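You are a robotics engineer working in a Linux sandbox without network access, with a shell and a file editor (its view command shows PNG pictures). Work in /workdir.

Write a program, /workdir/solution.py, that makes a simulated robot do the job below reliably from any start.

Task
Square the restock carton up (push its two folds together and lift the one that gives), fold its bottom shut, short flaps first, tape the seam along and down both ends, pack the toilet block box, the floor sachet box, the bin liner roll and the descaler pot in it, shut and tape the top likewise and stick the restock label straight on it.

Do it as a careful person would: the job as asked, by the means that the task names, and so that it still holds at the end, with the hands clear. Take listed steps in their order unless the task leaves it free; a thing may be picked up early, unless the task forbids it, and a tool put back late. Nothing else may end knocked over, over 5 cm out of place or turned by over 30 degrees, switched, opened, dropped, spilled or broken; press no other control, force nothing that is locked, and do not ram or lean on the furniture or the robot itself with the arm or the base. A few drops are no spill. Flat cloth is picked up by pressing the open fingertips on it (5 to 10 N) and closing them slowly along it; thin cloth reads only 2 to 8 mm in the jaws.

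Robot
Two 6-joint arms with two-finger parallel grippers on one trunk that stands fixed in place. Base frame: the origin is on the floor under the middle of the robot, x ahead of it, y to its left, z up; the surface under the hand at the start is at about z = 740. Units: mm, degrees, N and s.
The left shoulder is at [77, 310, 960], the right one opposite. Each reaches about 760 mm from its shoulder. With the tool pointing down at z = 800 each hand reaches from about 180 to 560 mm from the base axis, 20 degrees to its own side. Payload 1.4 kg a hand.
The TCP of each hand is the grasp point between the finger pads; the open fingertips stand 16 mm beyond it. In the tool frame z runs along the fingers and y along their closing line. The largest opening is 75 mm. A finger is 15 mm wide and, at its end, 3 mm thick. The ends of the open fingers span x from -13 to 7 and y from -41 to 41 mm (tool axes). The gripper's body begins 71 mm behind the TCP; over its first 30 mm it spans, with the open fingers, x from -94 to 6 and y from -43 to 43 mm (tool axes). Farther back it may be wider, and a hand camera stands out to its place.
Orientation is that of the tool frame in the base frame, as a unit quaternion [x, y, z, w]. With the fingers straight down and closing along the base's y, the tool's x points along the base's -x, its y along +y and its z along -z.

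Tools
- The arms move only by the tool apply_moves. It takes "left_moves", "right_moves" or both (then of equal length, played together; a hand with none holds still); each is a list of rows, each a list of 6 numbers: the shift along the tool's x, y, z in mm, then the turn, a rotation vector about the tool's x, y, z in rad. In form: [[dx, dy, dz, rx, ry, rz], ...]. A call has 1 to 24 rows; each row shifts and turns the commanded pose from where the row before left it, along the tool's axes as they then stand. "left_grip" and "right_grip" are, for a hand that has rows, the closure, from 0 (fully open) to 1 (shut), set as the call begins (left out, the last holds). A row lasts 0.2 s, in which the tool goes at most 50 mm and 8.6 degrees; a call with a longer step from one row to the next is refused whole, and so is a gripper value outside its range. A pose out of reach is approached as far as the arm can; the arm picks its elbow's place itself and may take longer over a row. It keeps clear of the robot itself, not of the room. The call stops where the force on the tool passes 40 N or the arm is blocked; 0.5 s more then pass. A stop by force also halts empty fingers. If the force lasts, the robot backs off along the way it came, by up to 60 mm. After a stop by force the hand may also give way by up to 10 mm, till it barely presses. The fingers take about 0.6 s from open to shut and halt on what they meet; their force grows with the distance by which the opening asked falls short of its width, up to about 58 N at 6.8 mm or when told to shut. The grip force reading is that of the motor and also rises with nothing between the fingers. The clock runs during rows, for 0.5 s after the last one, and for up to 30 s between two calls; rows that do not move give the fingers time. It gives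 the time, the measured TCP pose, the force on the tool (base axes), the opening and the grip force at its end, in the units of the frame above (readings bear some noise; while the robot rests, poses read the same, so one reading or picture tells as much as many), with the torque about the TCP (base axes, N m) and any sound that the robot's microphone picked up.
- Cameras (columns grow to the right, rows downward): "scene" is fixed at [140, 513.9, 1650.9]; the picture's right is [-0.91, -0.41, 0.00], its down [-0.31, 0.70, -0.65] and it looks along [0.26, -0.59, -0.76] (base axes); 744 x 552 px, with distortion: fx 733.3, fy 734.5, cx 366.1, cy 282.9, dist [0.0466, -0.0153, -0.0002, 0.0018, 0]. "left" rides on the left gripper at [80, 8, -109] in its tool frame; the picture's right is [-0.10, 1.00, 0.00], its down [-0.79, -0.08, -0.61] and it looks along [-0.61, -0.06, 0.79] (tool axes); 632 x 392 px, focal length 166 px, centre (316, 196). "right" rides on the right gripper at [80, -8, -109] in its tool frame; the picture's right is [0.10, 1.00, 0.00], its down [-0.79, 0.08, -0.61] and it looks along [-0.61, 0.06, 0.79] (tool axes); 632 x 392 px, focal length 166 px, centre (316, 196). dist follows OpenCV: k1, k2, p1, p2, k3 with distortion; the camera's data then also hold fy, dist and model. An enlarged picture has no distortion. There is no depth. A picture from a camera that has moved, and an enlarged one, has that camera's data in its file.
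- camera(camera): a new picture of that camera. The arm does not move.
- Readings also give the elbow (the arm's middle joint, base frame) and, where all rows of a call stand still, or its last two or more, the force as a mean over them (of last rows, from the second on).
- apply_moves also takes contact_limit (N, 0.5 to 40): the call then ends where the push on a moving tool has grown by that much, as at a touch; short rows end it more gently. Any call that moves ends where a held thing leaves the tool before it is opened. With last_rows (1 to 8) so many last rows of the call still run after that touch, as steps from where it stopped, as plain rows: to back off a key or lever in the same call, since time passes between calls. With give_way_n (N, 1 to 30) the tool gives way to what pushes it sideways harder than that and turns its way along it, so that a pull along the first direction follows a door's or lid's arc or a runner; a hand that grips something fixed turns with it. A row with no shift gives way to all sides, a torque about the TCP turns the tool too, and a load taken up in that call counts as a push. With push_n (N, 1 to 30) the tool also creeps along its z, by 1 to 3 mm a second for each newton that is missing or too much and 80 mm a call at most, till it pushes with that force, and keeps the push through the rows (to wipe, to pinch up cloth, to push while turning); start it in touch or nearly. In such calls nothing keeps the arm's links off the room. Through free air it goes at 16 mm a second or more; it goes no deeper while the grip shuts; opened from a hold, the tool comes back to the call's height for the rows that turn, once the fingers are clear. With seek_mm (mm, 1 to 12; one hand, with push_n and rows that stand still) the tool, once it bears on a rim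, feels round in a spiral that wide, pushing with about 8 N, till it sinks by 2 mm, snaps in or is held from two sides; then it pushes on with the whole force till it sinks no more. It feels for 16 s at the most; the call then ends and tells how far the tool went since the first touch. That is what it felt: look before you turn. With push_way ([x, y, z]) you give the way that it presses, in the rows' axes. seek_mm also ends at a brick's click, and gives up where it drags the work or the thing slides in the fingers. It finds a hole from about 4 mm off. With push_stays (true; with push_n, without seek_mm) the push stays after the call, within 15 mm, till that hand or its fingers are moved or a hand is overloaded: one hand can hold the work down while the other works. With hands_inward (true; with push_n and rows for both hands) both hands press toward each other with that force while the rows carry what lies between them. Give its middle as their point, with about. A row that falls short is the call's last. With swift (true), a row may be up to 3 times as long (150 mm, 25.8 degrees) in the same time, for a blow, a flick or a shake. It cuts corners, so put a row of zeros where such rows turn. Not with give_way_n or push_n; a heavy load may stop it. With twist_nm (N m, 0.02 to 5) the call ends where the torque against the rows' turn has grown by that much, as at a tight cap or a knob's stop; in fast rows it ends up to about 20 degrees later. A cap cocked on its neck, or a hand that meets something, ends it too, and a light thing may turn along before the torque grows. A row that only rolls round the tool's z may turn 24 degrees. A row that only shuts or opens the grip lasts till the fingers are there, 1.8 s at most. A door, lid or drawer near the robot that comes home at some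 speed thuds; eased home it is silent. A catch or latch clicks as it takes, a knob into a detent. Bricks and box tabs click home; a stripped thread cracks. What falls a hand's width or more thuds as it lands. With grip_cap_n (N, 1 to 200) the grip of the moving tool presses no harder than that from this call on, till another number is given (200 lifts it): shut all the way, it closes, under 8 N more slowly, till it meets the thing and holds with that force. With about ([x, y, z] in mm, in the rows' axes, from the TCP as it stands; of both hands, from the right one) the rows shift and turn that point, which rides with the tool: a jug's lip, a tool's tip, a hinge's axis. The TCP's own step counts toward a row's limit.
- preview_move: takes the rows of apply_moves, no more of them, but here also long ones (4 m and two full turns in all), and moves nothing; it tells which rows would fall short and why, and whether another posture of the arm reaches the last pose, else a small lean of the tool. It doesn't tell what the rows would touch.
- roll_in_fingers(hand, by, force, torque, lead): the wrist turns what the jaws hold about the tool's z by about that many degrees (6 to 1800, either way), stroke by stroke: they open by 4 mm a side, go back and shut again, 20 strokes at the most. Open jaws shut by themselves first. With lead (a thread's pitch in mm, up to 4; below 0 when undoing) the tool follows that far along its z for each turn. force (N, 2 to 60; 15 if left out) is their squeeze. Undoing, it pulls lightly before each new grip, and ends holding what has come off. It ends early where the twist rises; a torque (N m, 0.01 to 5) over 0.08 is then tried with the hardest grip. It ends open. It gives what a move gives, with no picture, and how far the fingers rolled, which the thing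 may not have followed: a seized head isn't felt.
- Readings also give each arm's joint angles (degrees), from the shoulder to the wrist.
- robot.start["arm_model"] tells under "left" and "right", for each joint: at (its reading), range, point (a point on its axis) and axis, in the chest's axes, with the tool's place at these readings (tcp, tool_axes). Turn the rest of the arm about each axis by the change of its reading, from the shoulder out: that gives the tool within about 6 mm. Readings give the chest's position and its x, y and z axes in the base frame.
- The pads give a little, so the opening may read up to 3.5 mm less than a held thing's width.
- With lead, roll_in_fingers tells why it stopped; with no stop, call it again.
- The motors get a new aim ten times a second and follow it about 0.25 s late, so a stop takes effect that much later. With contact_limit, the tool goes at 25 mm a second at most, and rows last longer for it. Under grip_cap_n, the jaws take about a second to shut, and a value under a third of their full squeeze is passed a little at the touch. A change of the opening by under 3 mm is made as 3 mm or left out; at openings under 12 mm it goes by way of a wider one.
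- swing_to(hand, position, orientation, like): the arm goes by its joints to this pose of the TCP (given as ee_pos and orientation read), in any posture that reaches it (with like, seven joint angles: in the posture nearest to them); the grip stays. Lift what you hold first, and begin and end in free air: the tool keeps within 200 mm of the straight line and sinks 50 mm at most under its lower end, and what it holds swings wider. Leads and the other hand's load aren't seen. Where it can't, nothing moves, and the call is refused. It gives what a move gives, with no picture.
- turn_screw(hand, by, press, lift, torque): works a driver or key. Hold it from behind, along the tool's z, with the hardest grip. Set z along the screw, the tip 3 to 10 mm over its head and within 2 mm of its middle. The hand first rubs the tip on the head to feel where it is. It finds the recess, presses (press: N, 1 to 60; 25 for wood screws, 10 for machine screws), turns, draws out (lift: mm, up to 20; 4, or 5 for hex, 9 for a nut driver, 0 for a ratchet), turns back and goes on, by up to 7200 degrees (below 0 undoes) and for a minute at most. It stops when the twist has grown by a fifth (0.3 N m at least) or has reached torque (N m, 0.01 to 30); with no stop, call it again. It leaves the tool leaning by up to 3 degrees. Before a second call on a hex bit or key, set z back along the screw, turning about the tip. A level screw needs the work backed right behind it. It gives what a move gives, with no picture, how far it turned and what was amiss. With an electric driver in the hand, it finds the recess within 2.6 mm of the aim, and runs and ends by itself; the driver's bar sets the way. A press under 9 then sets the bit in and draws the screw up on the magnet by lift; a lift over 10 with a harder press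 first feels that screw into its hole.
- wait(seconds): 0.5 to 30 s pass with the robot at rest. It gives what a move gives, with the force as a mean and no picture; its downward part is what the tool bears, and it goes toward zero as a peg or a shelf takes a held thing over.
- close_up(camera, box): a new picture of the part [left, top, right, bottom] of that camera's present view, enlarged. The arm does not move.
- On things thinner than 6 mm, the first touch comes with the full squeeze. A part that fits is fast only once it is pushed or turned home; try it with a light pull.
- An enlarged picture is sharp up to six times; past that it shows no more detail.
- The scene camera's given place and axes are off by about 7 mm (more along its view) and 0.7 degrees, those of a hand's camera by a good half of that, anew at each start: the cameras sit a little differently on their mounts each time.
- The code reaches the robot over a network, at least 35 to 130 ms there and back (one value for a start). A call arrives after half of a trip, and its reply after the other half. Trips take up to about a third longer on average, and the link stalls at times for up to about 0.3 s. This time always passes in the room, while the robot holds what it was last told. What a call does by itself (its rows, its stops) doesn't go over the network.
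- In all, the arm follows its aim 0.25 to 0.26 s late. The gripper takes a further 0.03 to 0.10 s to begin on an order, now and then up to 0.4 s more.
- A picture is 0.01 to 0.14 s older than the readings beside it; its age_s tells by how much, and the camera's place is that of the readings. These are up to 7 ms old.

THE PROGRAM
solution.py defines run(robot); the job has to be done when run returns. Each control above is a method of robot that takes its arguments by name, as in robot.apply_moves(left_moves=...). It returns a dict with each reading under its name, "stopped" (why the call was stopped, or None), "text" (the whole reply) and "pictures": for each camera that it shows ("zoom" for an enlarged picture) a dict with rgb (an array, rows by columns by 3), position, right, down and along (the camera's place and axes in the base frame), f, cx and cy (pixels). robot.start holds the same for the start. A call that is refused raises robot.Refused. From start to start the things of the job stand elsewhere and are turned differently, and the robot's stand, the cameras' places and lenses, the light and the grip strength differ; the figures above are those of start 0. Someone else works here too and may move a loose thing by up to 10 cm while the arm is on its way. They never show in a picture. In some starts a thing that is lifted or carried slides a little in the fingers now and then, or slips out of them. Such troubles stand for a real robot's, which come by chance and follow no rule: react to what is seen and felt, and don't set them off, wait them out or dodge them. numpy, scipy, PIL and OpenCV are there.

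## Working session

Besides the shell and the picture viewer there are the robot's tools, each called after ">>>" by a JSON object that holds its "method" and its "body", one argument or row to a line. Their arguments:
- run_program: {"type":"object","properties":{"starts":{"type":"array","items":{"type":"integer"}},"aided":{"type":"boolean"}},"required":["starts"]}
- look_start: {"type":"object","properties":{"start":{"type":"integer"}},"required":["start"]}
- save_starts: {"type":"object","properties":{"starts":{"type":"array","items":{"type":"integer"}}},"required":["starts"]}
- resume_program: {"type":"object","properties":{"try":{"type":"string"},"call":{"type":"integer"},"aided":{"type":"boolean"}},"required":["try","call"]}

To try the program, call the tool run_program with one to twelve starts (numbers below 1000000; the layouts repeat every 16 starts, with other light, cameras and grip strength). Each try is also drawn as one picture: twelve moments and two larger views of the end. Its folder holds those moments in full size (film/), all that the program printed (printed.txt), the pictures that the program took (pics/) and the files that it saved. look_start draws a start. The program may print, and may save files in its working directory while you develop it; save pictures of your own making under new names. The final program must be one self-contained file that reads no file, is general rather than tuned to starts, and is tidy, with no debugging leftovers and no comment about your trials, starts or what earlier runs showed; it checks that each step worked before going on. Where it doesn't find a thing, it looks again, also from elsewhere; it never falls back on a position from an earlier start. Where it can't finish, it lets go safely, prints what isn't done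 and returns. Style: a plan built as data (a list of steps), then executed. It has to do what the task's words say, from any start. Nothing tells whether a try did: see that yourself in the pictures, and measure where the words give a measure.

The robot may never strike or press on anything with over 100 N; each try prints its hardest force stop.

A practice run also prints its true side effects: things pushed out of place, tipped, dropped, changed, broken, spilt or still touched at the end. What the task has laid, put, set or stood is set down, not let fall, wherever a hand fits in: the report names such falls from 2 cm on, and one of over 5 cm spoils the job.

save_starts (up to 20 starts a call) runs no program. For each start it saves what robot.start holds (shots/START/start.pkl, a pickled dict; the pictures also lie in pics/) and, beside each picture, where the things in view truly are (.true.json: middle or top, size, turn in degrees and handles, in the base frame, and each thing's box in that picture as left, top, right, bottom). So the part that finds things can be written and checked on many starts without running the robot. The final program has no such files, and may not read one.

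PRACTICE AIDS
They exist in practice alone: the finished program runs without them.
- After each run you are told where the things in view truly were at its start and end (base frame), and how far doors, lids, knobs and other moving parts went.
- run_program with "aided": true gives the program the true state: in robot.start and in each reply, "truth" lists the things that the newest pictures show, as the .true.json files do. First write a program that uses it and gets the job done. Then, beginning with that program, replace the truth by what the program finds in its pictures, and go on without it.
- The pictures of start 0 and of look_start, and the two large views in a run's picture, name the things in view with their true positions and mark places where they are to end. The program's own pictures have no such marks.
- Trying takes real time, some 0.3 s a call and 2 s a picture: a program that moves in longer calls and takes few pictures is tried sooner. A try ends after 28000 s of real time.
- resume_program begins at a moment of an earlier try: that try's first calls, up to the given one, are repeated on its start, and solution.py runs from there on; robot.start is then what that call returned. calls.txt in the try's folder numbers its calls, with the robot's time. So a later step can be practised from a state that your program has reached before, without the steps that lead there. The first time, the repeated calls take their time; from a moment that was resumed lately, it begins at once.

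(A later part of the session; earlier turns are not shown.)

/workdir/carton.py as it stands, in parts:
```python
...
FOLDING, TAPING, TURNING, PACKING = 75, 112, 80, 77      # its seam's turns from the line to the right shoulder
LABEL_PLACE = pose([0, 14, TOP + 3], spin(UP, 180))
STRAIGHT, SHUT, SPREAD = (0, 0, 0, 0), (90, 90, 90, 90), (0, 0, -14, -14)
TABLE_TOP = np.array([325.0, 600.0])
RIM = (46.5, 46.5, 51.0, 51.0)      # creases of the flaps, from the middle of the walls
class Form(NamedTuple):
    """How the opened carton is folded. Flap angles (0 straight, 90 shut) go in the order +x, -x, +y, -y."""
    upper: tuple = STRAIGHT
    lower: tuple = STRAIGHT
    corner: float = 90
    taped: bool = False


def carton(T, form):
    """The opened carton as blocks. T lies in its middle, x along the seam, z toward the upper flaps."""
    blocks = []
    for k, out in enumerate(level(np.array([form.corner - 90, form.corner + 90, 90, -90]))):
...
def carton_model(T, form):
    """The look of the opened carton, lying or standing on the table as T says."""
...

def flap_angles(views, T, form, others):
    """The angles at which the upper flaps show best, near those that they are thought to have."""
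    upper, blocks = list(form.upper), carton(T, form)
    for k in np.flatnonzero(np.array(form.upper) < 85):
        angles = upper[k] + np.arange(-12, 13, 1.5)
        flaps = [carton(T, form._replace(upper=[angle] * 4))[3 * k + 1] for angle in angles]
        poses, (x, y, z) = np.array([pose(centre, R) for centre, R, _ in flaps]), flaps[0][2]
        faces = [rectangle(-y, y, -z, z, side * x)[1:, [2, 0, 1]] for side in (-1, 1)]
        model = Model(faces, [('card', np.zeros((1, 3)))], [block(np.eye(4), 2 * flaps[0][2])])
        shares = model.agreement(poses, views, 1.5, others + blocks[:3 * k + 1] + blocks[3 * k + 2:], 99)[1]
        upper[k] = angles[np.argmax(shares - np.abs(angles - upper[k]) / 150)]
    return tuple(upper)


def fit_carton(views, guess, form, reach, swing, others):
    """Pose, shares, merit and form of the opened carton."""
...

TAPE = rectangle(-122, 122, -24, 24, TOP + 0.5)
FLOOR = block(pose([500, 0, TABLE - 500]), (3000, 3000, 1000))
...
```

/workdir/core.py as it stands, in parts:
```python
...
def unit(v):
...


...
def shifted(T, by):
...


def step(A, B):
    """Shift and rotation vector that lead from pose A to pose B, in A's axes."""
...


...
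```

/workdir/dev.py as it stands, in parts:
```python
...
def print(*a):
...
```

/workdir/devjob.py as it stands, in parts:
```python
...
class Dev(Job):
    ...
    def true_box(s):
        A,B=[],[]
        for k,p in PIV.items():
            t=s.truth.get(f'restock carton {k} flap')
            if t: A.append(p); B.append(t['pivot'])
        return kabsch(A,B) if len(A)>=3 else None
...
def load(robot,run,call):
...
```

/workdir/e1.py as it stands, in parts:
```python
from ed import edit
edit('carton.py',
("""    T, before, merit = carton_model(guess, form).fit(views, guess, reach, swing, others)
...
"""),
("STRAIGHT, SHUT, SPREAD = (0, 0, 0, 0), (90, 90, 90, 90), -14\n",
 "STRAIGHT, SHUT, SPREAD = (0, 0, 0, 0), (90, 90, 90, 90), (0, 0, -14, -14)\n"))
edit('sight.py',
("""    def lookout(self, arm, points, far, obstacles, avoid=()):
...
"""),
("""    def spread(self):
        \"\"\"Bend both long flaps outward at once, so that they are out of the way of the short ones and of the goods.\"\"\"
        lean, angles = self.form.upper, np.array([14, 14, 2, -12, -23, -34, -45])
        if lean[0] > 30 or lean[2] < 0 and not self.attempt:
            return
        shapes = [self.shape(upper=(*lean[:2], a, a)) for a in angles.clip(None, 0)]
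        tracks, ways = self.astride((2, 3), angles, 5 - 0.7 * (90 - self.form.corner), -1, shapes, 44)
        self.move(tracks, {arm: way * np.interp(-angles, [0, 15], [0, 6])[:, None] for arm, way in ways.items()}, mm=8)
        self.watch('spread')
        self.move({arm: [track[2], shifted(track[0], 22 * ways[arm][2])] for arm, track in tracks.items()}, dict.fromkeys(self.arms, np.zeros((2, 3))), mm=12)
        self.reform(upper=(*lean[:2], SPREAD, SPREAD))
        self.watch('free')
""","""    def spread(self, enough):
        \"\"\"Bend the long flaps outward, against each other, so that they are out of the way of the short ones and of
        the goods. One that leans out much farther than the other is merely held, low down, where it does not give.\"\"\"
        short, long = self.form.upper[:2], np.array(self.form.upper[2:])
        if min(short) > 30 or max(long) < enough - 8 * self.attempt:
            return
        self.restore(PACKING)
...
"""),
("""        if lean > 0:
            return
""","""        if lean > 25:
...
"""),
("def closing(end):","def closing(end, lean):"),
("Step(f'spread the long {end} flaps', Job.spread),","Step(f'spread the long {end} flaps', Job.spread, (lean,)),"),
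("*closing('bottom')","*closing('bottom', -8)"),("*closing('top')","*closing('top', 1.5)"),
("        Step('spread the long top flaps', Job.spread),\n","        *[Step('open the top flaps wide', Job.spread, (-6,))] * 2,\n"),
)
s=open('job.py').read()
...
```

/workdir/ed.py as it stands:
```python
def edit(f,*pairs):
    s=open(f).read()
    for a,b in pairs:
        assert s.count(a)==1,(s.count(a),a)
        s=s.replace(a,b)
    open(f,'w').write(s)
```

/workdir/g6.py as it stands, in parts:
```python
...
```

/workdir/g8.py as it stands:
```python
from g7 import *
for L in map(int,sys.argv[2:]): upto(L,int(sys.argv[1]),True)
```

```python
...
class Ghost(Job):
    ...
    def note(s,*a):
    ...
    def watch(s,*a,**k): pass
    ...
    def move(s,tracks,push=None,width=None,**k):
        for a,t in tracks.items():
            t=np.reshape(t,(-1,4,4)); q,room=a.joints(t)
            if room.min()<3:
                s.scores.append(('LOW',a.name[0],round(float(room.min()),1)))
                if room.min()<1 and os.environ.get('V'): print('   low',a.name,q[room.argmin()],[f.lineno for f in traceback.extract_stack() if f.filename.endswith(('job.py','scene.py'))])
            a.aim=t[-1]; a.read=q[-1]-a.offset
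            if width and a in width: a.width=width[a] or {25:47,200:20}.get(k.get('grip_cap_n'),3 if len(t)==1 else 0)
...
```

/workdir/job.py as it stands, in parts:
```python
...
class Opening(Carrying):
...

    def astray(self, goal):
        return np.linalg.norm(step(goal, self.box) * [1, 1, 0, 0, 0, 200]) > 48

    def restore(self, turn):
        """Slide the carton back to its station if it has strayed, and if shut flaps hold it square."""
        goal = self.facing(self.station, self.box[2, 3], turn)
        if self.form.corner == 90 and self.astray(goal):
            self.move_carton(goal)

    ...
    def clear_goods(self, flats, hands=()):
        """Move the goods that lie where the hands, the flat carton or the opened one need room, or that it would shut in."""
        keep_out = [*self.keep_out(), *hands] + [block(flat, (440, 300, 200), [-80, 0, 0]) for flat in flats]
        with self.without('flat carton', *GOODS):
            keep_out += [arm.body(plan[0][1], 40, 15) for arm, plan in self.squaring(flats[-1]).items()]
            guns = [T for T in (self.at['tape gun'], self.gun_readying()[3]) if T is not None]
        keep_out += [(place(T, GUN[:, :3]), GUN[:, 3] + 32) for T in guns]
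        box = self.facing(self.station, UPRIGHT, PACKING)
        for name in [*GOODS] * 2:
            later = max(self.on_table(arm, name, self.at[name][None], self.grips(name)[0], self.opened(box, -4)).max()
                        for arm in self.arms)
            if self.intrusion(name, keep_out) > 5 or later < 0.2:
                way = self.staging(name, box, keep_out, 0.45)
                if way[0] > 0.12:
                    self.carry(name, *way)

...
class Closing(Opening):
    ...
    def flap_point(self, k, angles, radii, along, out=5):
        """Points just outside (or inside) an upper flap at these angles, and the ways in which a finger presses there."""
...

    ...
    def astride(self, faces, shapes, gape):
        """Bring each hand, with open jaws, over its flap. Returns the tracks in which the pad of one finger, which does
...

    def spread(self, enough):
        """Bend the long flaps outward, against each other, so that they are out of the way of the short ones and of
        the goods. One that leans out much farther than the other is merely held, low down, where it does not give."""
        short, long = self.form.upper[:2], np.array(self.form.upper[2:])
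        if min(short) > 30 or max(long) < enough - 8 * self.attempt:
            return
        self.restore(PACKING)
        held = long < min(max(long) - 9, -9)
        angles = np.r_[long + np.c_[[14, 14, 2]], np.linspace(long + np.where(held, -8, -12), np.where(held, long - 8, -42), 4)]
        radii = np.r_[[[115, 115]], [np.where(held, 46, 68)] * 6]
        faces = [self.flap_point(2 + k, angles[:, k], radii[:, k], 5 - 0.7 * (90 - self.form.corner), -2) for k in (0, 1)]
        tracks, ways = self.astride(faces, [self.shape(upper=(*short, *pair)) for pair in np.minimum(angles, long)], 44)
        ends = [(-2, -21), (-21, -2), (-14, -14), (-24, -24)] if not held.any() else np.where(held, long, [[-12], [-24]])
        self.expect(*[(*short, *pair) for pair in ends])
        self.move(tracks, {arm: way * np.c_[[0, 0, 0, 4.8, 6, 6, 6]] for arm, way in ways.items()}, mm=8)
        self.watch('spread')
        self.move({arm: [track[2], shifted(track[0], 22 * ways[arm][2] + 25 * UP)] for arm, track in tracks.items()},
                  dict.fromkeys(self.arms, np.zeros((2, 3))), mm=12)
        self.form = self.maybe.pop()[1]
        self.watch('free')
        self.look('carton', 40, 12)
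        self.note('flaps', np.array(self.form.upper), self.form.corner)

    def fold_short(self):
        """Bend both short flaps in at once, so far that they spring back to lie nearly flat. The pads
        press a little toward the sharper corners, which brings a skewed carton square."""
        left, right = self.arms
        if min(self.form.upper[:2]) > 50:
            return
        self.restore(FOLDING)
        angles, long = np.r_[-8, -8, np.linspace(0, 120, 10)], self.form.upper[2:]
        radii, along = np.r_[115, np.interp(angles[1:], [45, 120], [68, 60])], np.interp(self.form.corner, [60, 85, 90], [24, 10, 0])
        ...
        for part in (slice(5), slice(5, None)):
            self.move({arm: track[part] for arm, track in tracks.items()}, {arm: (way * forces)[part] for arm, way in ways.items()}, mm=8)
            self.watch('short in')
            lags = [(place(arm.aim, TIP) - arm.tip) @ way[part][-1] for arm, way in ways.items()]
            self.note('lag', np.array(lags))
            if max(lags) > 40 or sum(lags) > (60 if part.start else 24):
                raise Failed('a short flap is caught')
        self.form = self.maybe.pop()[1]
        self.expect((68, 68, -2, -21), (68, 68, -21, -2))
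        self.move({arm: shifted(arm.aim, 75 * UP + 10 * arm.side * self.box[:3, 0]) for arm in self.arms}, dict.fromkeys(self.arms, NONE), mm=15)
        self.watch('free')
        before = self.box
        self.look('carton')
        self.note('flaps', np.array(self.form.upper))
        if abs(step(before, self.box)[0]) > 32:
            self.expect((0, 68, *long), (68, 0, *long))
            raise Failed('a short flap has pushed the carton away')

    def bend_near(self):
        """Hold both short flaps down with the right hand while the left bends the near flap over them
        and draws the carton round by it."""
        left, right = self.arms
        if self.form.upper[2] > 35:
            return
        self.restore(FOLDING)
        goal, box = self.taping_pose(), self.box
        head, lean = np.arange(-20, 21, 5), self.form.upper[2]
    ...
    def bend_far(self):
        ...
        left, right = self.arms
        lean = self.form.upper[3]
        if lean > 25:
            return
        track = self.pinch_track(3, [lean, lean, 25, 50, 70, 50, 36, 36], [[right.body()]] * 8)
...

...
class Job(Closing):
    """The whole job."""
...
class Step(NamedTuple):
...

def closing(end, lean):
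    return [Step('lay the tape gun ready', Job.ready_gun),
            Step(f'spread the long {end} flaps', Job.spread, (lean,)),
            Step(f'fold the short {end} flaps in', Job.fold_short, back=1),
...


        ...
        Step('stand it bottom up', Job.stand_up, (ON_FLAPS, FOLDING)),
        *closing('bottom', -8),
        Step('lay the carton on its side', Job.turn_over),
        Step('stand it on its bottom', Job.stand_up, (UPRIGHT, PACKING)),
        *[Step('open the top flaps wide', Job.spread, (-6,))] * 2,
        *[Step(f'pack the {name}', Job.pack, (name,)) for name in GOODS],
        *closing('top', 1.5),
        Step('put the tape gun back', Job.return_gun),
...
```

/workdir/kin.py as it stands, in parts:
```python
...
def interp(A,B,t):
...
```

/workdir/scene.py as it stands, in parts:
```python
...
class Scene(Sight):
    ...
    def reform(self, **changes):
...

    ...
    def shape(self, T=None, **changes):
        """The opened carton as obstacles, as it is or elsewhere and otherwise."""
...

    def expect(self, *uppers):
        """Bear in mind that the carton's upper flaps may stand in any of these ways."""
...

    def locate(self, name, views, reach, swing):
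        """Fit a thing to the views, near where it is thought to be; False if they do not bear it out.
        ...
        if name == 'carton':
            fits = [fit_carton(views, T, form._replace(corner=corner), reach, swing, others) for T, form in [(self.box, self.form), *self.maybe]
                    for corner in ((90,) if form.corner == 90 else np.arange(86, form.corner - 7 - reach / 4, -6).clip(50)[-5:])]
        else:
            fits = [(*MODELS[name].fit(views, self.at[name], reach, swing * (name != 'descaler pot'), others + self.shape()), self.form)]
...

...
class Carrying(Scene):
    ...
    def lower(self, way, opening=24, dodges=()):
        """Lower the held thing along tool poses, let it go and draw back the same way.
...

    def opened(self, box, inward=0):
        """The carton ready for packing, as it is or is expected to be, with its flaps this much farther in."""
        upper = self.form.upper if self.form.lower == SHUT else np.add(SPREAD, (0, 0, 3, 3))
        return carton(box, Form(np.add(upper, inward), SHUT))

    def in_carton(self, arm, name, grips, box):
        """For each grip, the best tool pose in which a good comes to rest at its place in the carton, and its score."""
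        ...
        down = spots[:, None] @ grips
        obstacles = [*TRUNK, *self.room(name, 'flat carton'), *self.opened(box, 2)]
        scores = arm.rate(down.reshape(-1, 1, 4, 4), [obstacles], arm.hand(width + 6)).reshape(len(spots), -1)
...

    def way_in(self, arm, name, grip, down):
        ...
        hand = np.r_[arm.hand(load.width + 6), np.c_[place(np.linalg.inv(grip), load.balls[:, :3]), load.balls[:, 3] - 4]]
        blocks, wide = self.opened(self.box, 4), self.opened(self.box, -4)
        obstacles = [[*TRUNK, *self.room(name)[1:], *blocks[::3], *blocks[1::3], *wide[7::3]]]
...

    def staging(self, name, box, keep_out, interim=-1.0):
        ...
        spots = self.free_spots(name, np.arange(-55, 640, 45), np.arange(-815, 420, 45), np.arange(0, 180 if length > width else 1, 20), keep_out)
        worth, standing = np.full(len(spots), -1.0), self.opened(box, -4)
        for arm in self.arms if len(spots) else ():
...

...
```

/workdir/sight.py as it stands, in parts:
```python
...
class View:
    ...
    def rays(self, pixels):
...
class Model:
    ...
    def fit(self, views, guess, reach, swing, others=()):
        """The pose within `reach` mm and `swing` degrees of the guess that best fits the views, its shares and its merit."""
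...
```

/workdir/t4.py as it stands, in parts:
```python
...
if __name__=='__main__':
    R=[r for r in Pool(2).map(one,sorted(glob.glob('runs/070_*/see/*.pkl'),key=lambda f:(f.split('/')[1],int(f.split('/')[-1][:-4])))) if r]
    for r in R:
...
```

```bash
cd /workdir && cat > t6.py <<'EOF'
from devjob import *
import glob
import devjob
devjob.log=print
for d in sorted(glob.glob('runs/070_start*')):
  j=pickle.load(open(sorted(glob.glob(d+'/st/*.pkl'))[0],'rb'))
  j.sighted=lambda *a:None
  prev=None
  for f in sorted(glob.glob(d+'/see/*.pkl'),key=lambda f:int(f.split('/')[-1][:-4])):
    s=pickle.load(open(f,'rb'))
    if s['name']!='carton' or s['Q'] is None or s['guess'][2,2]<.5: continue
    tr={n[15:].replace(' flap',''):round(t['now']) for n,t in s['truth'].items() if n.startswith('restock carton') and 'now' in t and 'flap' in n}
    e='bottom' if s['form'].lower[0]==0 else 'top'
    tr=[tr.get(k+' '+e) for k in('left','right','back','front')]
    if prev and np.abs(prev[0]['Q']-s['Q'])[:3,3].max()<1.5 and prev[1][2:]==tr[2:] and min(s['form'].upper)<80 and s['form'].upper[2]<20:
        vs=prev[0]['views']+s['views']; rays=np.array([unit(v.T[:3,3]-s['Q'][:3,3]) for v in vs]); ang=np.degrees(np.arccos((rays@rays.T).min().clip(-1,1)))
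        if ang>20:
            j.at=dict(s['at']); j.form=s['form']; j.maybe=[]
            if j.form.upper[2]<0: j.expect(*[(*j.form.upper[:2],*p) for p in((-2,-21),(-21,-2),(-24,-24))])
            t=time.time(); ok=j.locate(s['name'],vs,30,12)
            print(d[-3:],f[-6:],len(vs),round(ang),ok,np.array(j.form.upper),j.form.corner,tr,(j.at['carton']-s['Q'])[:3,3].round(),round(time.time()-t,1),flush=True)
    prev=s,tr
EOF
OMP_NUM_THREADS=1 python3 t6.py; cat v/mem.txt | tail -2
```

```text
rt0 22.pkl 2 72 True [-1.5 -1.5  0.  -4.5] 90 [0, 0, 1, -1] [2. 0. 0.] 1.1
rt0 23.pkl 2 26 True [ 1.5  1.5  1.5 -6. ] 90 [0, 0, 1, -1] [0. 0. 0.] 1.2
rt0 26.pkl 2 34 True [ -4.5   0.   -3.5 -24. ] 90 [0, 0, -2, -21] [4. 1. 0.] 4.1
rt0 34.pkl 3 73 True [ -4.5  -1.5  -2.  -25.5] 90 [0, 0, -1, -21] [3. 1. 0.] 5.8
rt0 36.pkl 3 31 True [ -4.5  -1.5  -2.  -21. ] 90 [0, 0, -1, -21] [4. 2. 0.] 5.5
rt0 39.pkl 3 31 True [ -4.5   0.   -2.  -21.5] 90 [0, 0, -1, -21] [4. 0. 0.] 5.8
rt0 40.pkl 3 90 True [ -4.5  -1.5   5.5 -21. ] 90 [0, 0, -1, -21] [2. 3. 0.] 6.0
rt0 42.pkl 4 90 True [ -3.   -3.   -2.  -19.5] 90 [0, 0, -1, -21] [2. 5. 0.] 7.4
rt0 45.pkl 4 92 True [  1.5  -1.5  -2.  -17. ] 90 [0, 0, -1, -21] [ 2. -1.  1.] 6.9
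rt0 47.pkl 4 85 True [  3.   -1.5  -2.  -21. ] 90 [0, 0, -1, -21] [2. 1. 1.] 7.3
rt0 48.pkl 4 70 True [ 65.   65.   -1.5 -25.5] 90 [68, 66, -1, -21] [1. 2. 1.] 7.8
rt1 13.pkl 6 93 True [ 63.5  66.5   8.5 -31.5] 90 [69, 71, -17, -1] [ 2. -3. -0.] 11.4
rt1 29.pkl 3 52 True [  1.5  -1.5 -24.  -21. ] 90 [0, 1, -22, -20] [ 3. -1.  1.] 5.7
rt1 36.pkl 3 52 True [  1.5   1.5 -15.5 -27.5] 90 [0, 1, -22, -20] [-4. -1.  1.] 5.9
rt1 37.pkl 3 28 True [ -1.5  -1.5 -21.   -2. ] 90 [0, None, -22, -20] [ 1. -3.  0.] 5.8
rt1 40.pkl 4 60 True [ -3.    1.5 -20.  -24.5] 90 [0, 1, -22, -20] [-1. -2.  0.] 7.5
rt1 43.pkl 4 70 True [ -1.5   0.    4.  -22.5] 90 [0, 1, -22, -20] [2. 1. 1.] 7.2
rt1 44.pkl 4 77 True [  0.   -1.5 -18.  -19.5] 90 [0, 1, -22, -20] [2. 3. 1.] 8.2
rt1 45.pkl 4 77 True [ 68.   71.  -19.5 -21.5] 90 [68, 67, -22, -20] [-1. -0.  1.] 7.5
t12 22.pkl 2 22 True [-10.5   3.    3.   -7.5] 90 [0, 0, 1, -1] [-4. -4.  1.] 1.0
t12 23.pkl 2 25 True [-1.5  3.   1.5 -7.5] 90 [0, 0, 1, -1] [-1. -1.  1.] 1.0
t12 31.pkl 3 65 True [  3.   -1.5  -0.5 -31.5] 90 [0, 0, -1, -20] [-4.  2.  1.] 5.6
t12 32.pkl 2 22 True [ -9.    3.   -2.  -28.5] 90 [0, 0, -1, -20] [ 4. -2.  1.] 4.3
t12 33.pkl 3 35 True [ -3.  -3.  -2. -27.] 90 [0, 0, -1, -20] [-1.  0.  1.] 5.3
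t12 37.pkl 4 96 True [  1.5   1.5  -3.5 -19.5] 90 [0, 0, -2, -20] [2. 0. 1.] 7.3
t12 38.pkl 4 97 True [ 65.  65.  -2. -21.] 90 [68, 66, -2, -20] [ 1. -2.  1.] 7.2
t14 /9.pkl 4 87 True [ 71.   65.  -19.5 -24. ] 90 [70, 69, -19, -7] [-1. -7. -0.] 7.7
t14 28.pkl 2 44 True [-7.5  3.  -1.5  0. ] 90 [0, 0, -7, -29] [-3. -7.  1.] 1.0
t14 29.pkl 2 28 False [0 0 0 0] 90 [0, 0, -7, -29] [ 4. -1.  1.] 1.2
t14 40.pkl 2 34 True [ -1.5  -4.5 -14.  -14. ] 90 [1, 0, -6, -29] [ 4. -1.  1.] 3.5
rt2 11.pkl 3 33 True [  0.   10.5  -9.  -24.5] 86.0 [72, 81, -17, -10] [-2. -1. -0.] 14.7
rt2 12.pkl 5 51 True [  7.5  10.5  -5.  -21. ] 86.0 [72, 81, -17, -10] [-2. -3. -0.] 22.7
rt2 13.pkl 7 87 True [  9.    9.   -6.5 -21. ] 86.0 [72, 81, -17, -10] [-0. -2. -0.] 36.1
rt2 14.pkl 5 71 True [  0.   -7.5  -8.  -14. ] 74.0 [72, 81, -17, -10] [ -3. -19.  -0.] 44.1
rt2 16.pkl 3 30 False [  0   0 -14 -14] 62.0 [72, 81, -17, -10] [ -3. -36.  -0.] 27.9
rt2 17.pkl 5 60 True [ 13.5   0.  -10.5 -19.5] 56.0 [72, 81, -17, -10] [-10. -49.  -0.] 44.1
rt2 18.pkl 4 95 True [15.  0. -9. -2.] 56.0 [72, 81, -17, -10] [-11. -48.  -0.] 34.7
rt2 19.pkl 4 79 False [  0   0 -14 -14] 50.0 [72, 81, -17, -10] [-13. -56.  -0.] 34.7
rt2 20.pkl 7 79 False [  0   0 -14 -14] 50.0 [72, 81, -17, -10] [-13. -56.  -0.] 59.2
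rt2 21.pkl 8 98 True [  0.    0.   -9.5 -14. ] 56.0 [72, 81, -17, -10] [-14. -51.  -0.] 65.8
Still running in the background as job /tmp/bash_jobs.1000/696d185481e0 (pid 16883).
```

```bash
cd /workdir && kill -- -$(cat /tmp/bash_jobs.1000/696d185481e0/pid); cat ov2.py; C=2 S=1 python3 ov2.py 070_start1:13 070_start1:43
```

```text
"""ov2.py RUN:n ...: overlay of saved sightings (cyan fit, red truth)"""
from devjob import *
from vis import mont
def truth_pose(d):
    T,Q=d['T'],d['Q']
    if Q is None or d['name']!='carton': return Q
    c=[Q@pose(NONE,R) for R in [np.eye(3),spin(UP,180),spin([1,0,0],180),spin([0,1,0],180)]]
    return max(c,key=lambda P:np.trace(P[:3,:3].T@d['guess'][:3,:3]))
def true_form(d):
    return d['form']
def overlay(d,full=0):
    ims=[]
    m=carton_model(d['guess'],d['form']) if d['name']=='carton' else MODELS[d['name']]
    for v in d['views'][:2]:
        im=v.rgb.copy()
        for T,c in((d['T'],(0,255,255)),(truth_pose(d),(255,0,0))):
            if T is None: continue
            vis=~hidden(place(np.linalg.inv(T),v.T[:3,3]),m.edges,m.blocks)
            for p in v.pixels(m.edges[vis],T): cv2.circle(im,(int(p[0]),int(p[1])),1,c,-1)
        im[v.open==0]//=2
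        ims+=[im]+[np.uint8(np.linalg.norm(v.edges,axis=-1).clip(0,1)*255)[...,None].repeat(3,-1)]*full
    return ims
def get(a):
    r,n=a.split(':'); r=r if '_' in r else sorted(x for x in os.listdir('runs') if x.endswith('_start'+r))[-1]
    return pickle.load(open(f'runs/{r}/see/{n}.pkl','rb'))
if __name__=='__main__':
    ims=[]
    for a in sys.argv[1:]: ims+=overlay(get(a),int(os.environ.get('E',0)))
    mont(ims,int(os.environ.get('C',2)),'v/a.png',float(os.environ.get('S',1)))
```

View /workdir/v/a.png

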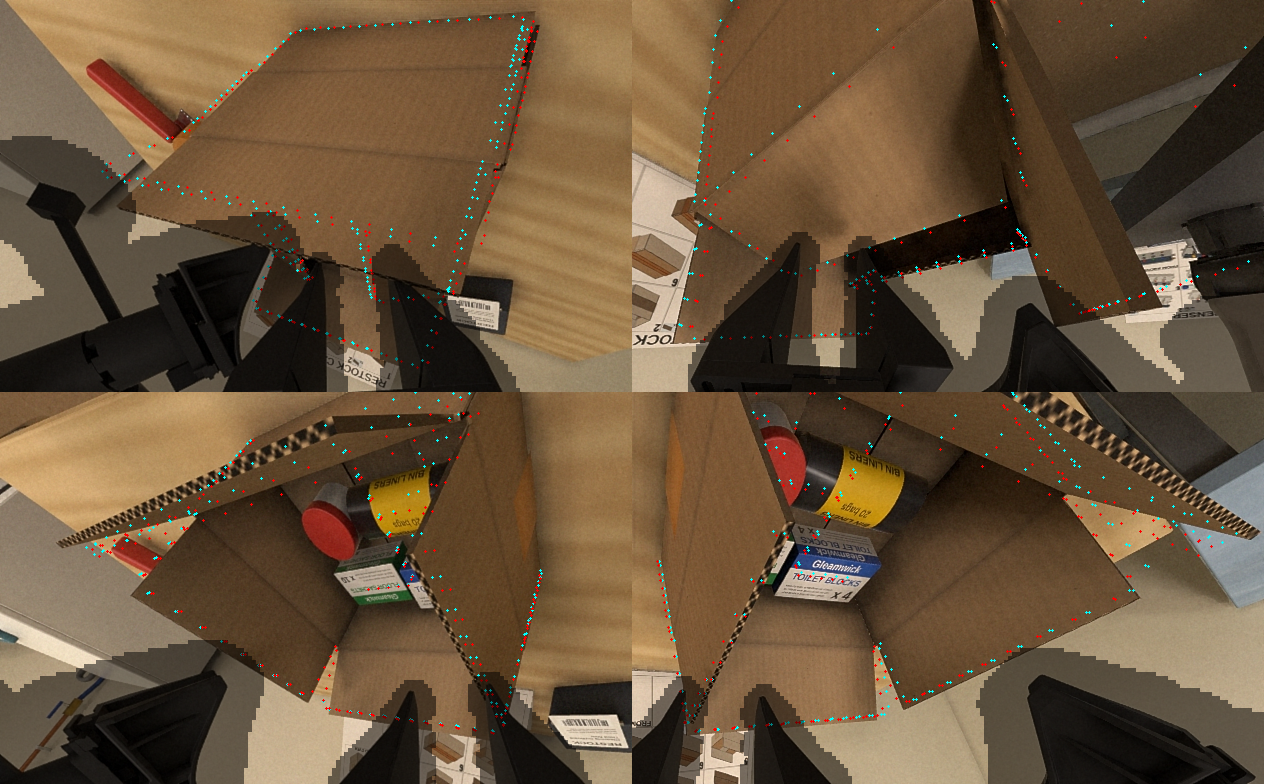

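```bash
cd /workdir && for s in 0 1 12 3; do grep -A1 -h "^spread" runs/070_start$s/log.txt | grep -v "^--" | sed 's/\[ */[/g; s/\. /  /g; s/\.\]/]/g; s/  */ /g' | cut -c1-200; grep -h -B3 "^spread" runs/070_start$s/log.txt | grep -h "astride\|see" | sed 's/\[ */[/g; s/\. /  /g; s/\.\]/]/g; s/  */ /g'; echo; done; ls runs/070_start0/w | grep spread; ls runs/070_start12/w | grep spread
```

```text
spread #94 t174 | l [292 -159 973] err [8 1 -7] F[9 -5 4] w44 | r [574 -105 984] err [-10 3 -1] F[-14 -2 4] w45
 [441 -127 876] hd 103 z [-1 -0 -100] bB-31 bT9 bW97 fB-53 fT0 lB0 lW83 rB0 rW83
spread #262 t512 | l [311 -167 906] err [26 0 9] F[10 0 6] w44 | r [579 -112 900] err [-4 -3 -2] F[-9 -2 6] w44
 [433 -134 793] hd 102 z [-0 0 100] bB90 bT-15 bW92 fB90 fT-47 lT0 lW88 rT0 rW88
 astride both score 0.81 [-5 -9 2] [4 -6 7] [4 -8 4] [8 -3 5]
 see 10 carton 2 [435 -133 876] 103 [44 39] ERR [2 -3 -0] 4.3
 astride both score 0.74 [-2 -9 3] [6 -6 5] [2 -9 4] [8 -3 5]
 see 22 carton 1 [422 -134 793] 98 [42 18] ERR [-9 -0 0] -3.9
 see 23 carton 1 [434 -137 793] 101 [52 31] ERR [3 -3 0] -0.9

spread #107 t205 | l [338 -147 987] err [26 0 10] F[11 -1 7] w44 | r [606 -116 982] err [-8 -4 -4] F[-11 -2 3] w44
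 [460 -130 876] hd 97 z [0 0 -100] bB-44 bT-1 bW94 fB-15 fT2 lB0 lW86 rB0 rW86
spread #281 t563 | l [289 -162 893] err [-9 -1 -5] F[6 -4 0] w44 | r [588 -106 893] err [-8 1 -9] F[-9 -1 5] w44
 [433 -139 792] hd 101 z [-0 -0 100] bB90 bT-53 bW92 fB90 fT-58 lB90 lT0 lW88 rT2
 astride both score 0.74 [-2 -10 2] [5 -7 5] [-1 -9 4] [5 -3 8]
 see 10 carton 1 [464 -131 876] 98 [36 34] ERR [8 -1 -0] 0.5
 astride both score 0.7 [-2 -9 3] [6 -6 6] [2 -9 4] [8 -3 5]
 see 24 carton 1 [448 -133 793] 101 [41 22] ERR [-15 6 0] -1.7

spread #122 t222 | l [285 -165 974] err [17 0 -5] F[10 -4 4] w44 | r [562 -112 981] err [-6 1 -4] F[-8 0 3] w44
 [399 -139 877] hd 103 z [-0 -0 -100] bB-57 bT-2 bW98 fB-56 fT4 lB0 lW82 rB0 rW82
spread #291 t573 | l [297 -154 906] err [26 2 9] F[8 3 6] w44 | r [564 -98 901] err [-4 -2 -1] F[-8 -3 5] w44
 [418 -123 793] hd 104 z [0 -0 100] bB90 bT-14 bW92 fB90 fT-45 lT0 lW88 rT0 rW88
 astride both score 0.8 [-3 -9 2] [4 -6 7] [4 -8 4] [8 -3 5]
 see 10 carton 2 [419 -138 876] 103 [43 37] ERR [0 -2 -1] 4.3
 astride both score 0.72 [-2 -9 3] [6 -6 5] [2 -9 4] [8 -3 5]
 see 22 carton 1 [421 -123 793] 104 [28 32] ERR [3 -0 1] 0.6
 see 23 carton 1 [420 -125 793] 102 [51 32] ERR [3 -2 1] -1.5

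spread #79 t164 | l [278 -151 993] err [14 -0 7] F[9 -1 7] w44 | r [557 -103 983] err [-7 -1 2] F[-13 -2 4] w44
 [413 -126 877] hd 97 z [0 0 -100] bB-40 bT0 bW98 fB-32 fT2 lB0 lW82 rB0 rW82
spread #247 t504 | l [276 -171 905] err [23 1 8] F[10 -1 6] w44 | r [545 -106 898] err [-6 -1 0] F[-10 0 5] w44
 [400 -141 792] hd 105 z [0 0 100] bB90 bT-15 bW92 fB90 fT-44 lT0 lW88 rT0
 astride both score 0.75 [0 -9 4] [6 -3 7] [0 -10 3] [6 -6 5]
 see 7 carton 2 [413 -125 876] 101 [47 45] ERR [-0 -1 -1] 4.6
 astride both score 0.73 [-2 -10 2] [5 -6 6] [1 -10 3] [7 -5 4]
 see 19 carton 1 [400 -140 793] 103 [32 32] ERR [1 1 0] -0.3
 see 20 carton 2 [402 -138 793] 102 [48 45] ERR [3 2 1] -0.3

0094 spread.png
0262 spread.png
0122 spread.png
0291 spread.png
```

```bash
cd /workdir && cat > e2.py <<'EOF'
from ed import edit
s=open('carton.py').read()
a=s.index("def flap_angles("); b=s.index("TAPE = rectangle")
s=s[:a]+'''def variants(form, doubt):
    """The ways in which a carton may truly stand, as walls and spread flaps spring back unevenly."""
    corners = [90] if form.corner == 90 else np.arange(86, form.corner - 7 - doubt / 4, -6).clip(50)[-5:]
    uppers = {tuple(np.where(np.equal(form.upper, SPREAD), (0, 0, *pair), form.upper)) for pair in ((-2, -21), (-14, -14), (-23, -25), (-24, -7))}
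    return [form._replace(upper=upper, corner=corner) for upper in uppers for corner in corners]


'''+s[b:]
s=s.replace("(90, 90, 90, 90), (0, 0, -14, -14)\n","(90, 90, 90, 90), -14\nNARROWEST, WIDEST = Form((2, 2, 0, -7), SHUT), Form((-4, -4, -24, -26), SHUT)\n".replace("\nNARROWEST, WIDEST = Form((2, 2, 0, -7), SHUT), Form((-4, -4, -24, -26), SHUT)",""))
s=s.replace('''    taped: bool = False

''','''    taped: bool = False


NARROWEST, WIDEST = Form((2, 2, 0, -7), SHUT), Form((-4, -4, -23, -25), SHUT)      # while it is packed

''')
open('carton.py','w').write(s)
edit('scene.py',
("""            fits = [fit_carton(views, T, form._replace(corner=corner), reach, swing, others) for T, form in [(self.box, self.form), *self.maybe]
                    for corner in ((90,) if form.corner == 90 else np.arange(86, form.corner - 7 - reach / 4, -6).clip(50)[-5:])]
""","""            fits = [(*carton_model(T, variant).fit(views, T, reach, swing, others), form._replace(corner=variant.corner))
                    for T, form in [(self.box, self.form), *self.maybe] for variant in variants(form, reach)]
"""),
("""    def opened(self, box, inward=0):
        \"\"\"The carton ready for packing, as it is or is expected to be, with its flaps this much farther in.\"\"\"
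        upper = self.form.upper if self.form.lower == SHUT else np.add(SPREAD, (0, 0, 3, 3))
        return carton(box, Form(np.add(upper, inward), SHUT))

""",""),
("*self.opened(box, 2)]","*carton(box, NARROWEST)]"),
("self.opened(self.box, 4), self.opened(self.box, -4)","carton(self.box, NARROWEST), carton(self.box, WIDEST)"),
("self.opened(box, -4)","carton(box, WIDEST)"))
s=open('job.py').read()
a=s.index("    def spread(self"); b=s.index("    def fold_short(")
s=s[:a]+'''    def spread(self):
        """Bend both long flaps outward at once, so that they are out of the way of the short ones and of the goods.
        On a further try, each in turn gets the longer lever."""
        lean, angles = self.form.upper, np.array([16, 16, 2, -12, -23, -34, -45])
        if lean[0] > 30 or lean[2] < 0 and not self.attempt:
            return
        self.restore(PACKING)
        levers = (68, 68) if not self.attempt else (74, 52) if self.attempt % 2 else (52, 74)
        faces = [self.flap_point(k, angles, np.r_[115, [lever] * 6], 5 - 0.7 * (90 - self.form.corner), -2) for k, lever in zip((2, 3), levers)]
        tracks, ways = self.astride(faces, [self.shape(upper=(*lean[:2], a, a)) for a in angles.clip(None, 0)], 66)
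        self.reform(upper=(*lean[:2], SPREAD, SPREAD))
        self.move(tracks, {arm: way * np.interp(-angles, [0, 15], [0, 6 + min(self.attempt, 2)])[:, None] for arm, way in ways.items()}, mm=8)
        self.watch('spread')
        self.move({arm: [track[2], track[1], shifted(track[0], 10 * ways[arm][2] + 15 * UP)] for arm, track in tracks.items()},
                  dict.fromkeys(self.arms, np.zeros((3, 3))), mm=12)
        self.watch('free')

'''+s[b:]
open('job.py','w').write(s)
edit('job.py',("self.opened(box, -4)).max()","carton(box, WIDEST)).max()"),
("        self.expect((68, 68, -2, -21), (68, 68, -21, -2))\n",""),
("        self.note('flaps', np.array(self.form.upper))\n",""),
("def closing(end, lean):","def closing(end):"),
("Job.spread, (lean,)),","Job.spread),"),
("*closing('bottom', -8)","*closing('bottom')"),("*closing('top', 1.5)","*closing('top')"),
("        *[Step('open the top flaps wide', Job.spread, (-6,))] * 2,\n","        Step('spread the long top flaps', Job.spread),\n"),
("        if lean > 25:\n","        if lean > 0:\n"),
("        if self.form.upper[2] > 35:\n","        if self.form.upper[2] > 35:\n"))
EOF
python3 e2.py; V=1 python3 g8.py 5 0 1 2; V=1 python3 g8.py 14 0 1 2;  V=1 python3 g6.py 18 0 1 2
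```

```text
   astride both score 0.792443593343099 [-2. -9.  3.] [ 5. -4.  7.] [ 2. -9.  4.] [ 8. -4.  5.]
   astride both score 0.7467848459879557 [-3. -9.  3.] [ 5. -4.  7.] [ 2. -9.  4.] [ 8. -4.  5.]
   astride both score 0.7953421274820963 [-3. -9.  2.] [ 2. -7.  7.] [ 2. -9.  4.] [ 8. -3.  5.]
   astride both score 0.8215630849202474 [ -2. -10.   3.] [ 5. -7.  5.] [ 2. -9.  4.] [ 8. -3.  5.]
   astride both score 0.8184016545613607 [ -2. -10.   2.] [ 5. -4.  7.] [ 2. -9.  4.] [ 8. -3.  5.]
   astride both score 0.7908002535502116 [-2. -9.  3.] [ 5. -7.  6.] [ 0. -9.  4.] [ 7. -5.  5.]
0 [ 440. -130.] [1] carr:t0.97 carr:b0.68 [2] squa:b1.04 [4] carr:t0.98 [9] hold:l0.31 [12] shov:b0.58 turn:l1.04 turn:r0.54 [15] pack:t1.08 [16] pack:f0.83 [17] pack:b0.86 [18] pack:d0.86 23s
1 [ 470. -130.] [1] nudg:b1.29 carr:t0.43 [2] squa:b1.16 [4] carr:t0.9 [7]  LOW2.0 [9] hold:l0.31 [12] shov:b0.52 turn:l1.04 turn:r0.76 [15] pack:t1.08 [16] pack:f0.5 [17] carr:b0.75 pack:b0.86 [18] pack:d0.72 26s
2 [ 420. -130.] [1] carr:f0.77 [2] squa:b1.33 [4] carr:t0.98 [9] hold:l0.31 [12] shov:b0.58 turn:l1.05 turn:r0.55 [15] pack:t1.05 [16] pack:f0.95 [17] carr:b0.75 pack:b0.86 [18] pack:d1.06 28s
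```

```bash
cd /workdir && python3 - <<'EOF'
from ed import edit
edit('job.py',("""    def astray(self, goal):
        return np.linalg.norm(step(goal, self.box) * [1, 1, 0, 0, 0, 200]) > 48
""","""    def astray(self, goal, slack=48):
        return np.linalg.norm(step(goal, self.box) * [1, 1, 0, 0, 0, 200]) > slack
"""),("self.form.corner == 90 and self.astray(goal):","self.form.corner == 90 and self.astray(goal, 70):"))
EOF
cat > t6.py <<'EOF'
from devjob import *
import glob
d='runs/070_start0'
j=pickle.load(open(sorted(glob.glob(d+'/st/*.pkl'))[0],'rb'))
j.sighted=lambda *a:None
for f in sorted(glob.glob(d+'/see/*.pkl'),key=lambda f:int(f.split('/')[-1][:-4])):
    s=pickle.load(open(f,'rb'))
    if s['name']!='carton' or s['Q'] is None or s['form'].upper[3]!=-14: continue
    j.at=dict(s['at']); j.form=s['form']; j.maybe=[]
    t=time.time(); ok=j.locate(s['name'],s['views'],30,12)
    print(f[-6:],ok,j.form.upper,j.form.corner,(s['T']-s['Q'])[:3,3].round(),(j.at['carton']-s['Q'])[:3,3].round(),round(time.time()-t,1))
EOF
OMP_NUM_THREADS=1 python3 t6.py; tail -2 v/mem.txt
```

```text
11.pkl True (0, 0, -14, -14) 86.0 [ 5. -3. -0.] [ 5. -3. -0.] 10.1
12.pkl True (65, 65, -14, -14) 90 [ 1. -4. -0.] [ 6. -1. -0.] 3.5
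13.pkl True (88, 88, 55, -14) 90 [ 3. -5. -0.] [ 3. -5. -0.] 3.3
14.pkl True (90, 90, 90, -14) 90 [-0. -3. -0.] [-1. -2. -0.] 3.3
25.pkl True (0, 0, -14, -14) 90 [14.  1.  0.] [ 3. -6.  0.] 1.7
26.pkl True (0, 0, -14, -14) 90 [ 4. -1.  0.] [4. 0. 0.] 1.6
28.pkl True (0, 0, -14, -14) 90 [-0. -1.  1.] [ 2. -1.  1.] 3.1
34.pkl True (0, 0, -14, -14) 90 [16. 11.  0.] [6. 1. 0.] 1.6
35.pkl True (0, 0, -14, -14) 90 [7. 3. 0.] [3. 2. 0.] 1.6
36.pkl True (0, 0, -14, -14) 90 [2. 0. 0.] [2. 1. 0.] 3.1
39.pkl True (0, 0, -14, -14) 90 [16. 12.  0.] [ 4. -1.  0.] 1.6
40.pkl True (0, 0, -14, -14) 90 [1. 3. 0.] [1. 4. 0.] 3.1
42.pkl True (0, 0, -14, -14) 90 [9. 8. 0.] [2. 2. 0.] 3.1
45.pkl True (0, 0, -14, -14) 90 [ 1. -3.  1.] [ 3. -2.  1.] 3.0
47.pkl True (0, 0, -14, -14) 90 [8. 0. 1.] [2. 2. 1.] 3.0
48.pkl True (65, 65, -14, -14) 90 [13.  1.  1.] [1. 2. 1.] 2.9
49.pkl True (88, 88, 55, -14) 90 [ 0. -6.  1.] [ 4. -9.  1.] 2.8
50.pkl True (90, 90, 90, -14) 90 [-2.  2.  0.] [ 1. -2.  0.] 3.0
tail: cannot open 'v/mem.txt' for reading: No such file or directory
```

```bash
cd /workdir && sleep 3; ls -la v/mem.txt; ps aux | grep -i "mon.sh" | head; free -m; timeout 3 bash mon.sh; cat v/mem.txt
```

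```text
agent    17188  0.0  0.0   4320  2768 ?        S    01:37   0:00 grep -i mon.sh
               total        used        free      shared  buff/cache   available
Mem:            3984         359        3224          13         643        3624
Swap:              0           0           0
01:37:55 MemAvailable: 3711600 kB 0.61 17 15 5 4 3 3 3 3 2 2 2 1ls: cannot access 'v/mem.txt': No such file or directory
```

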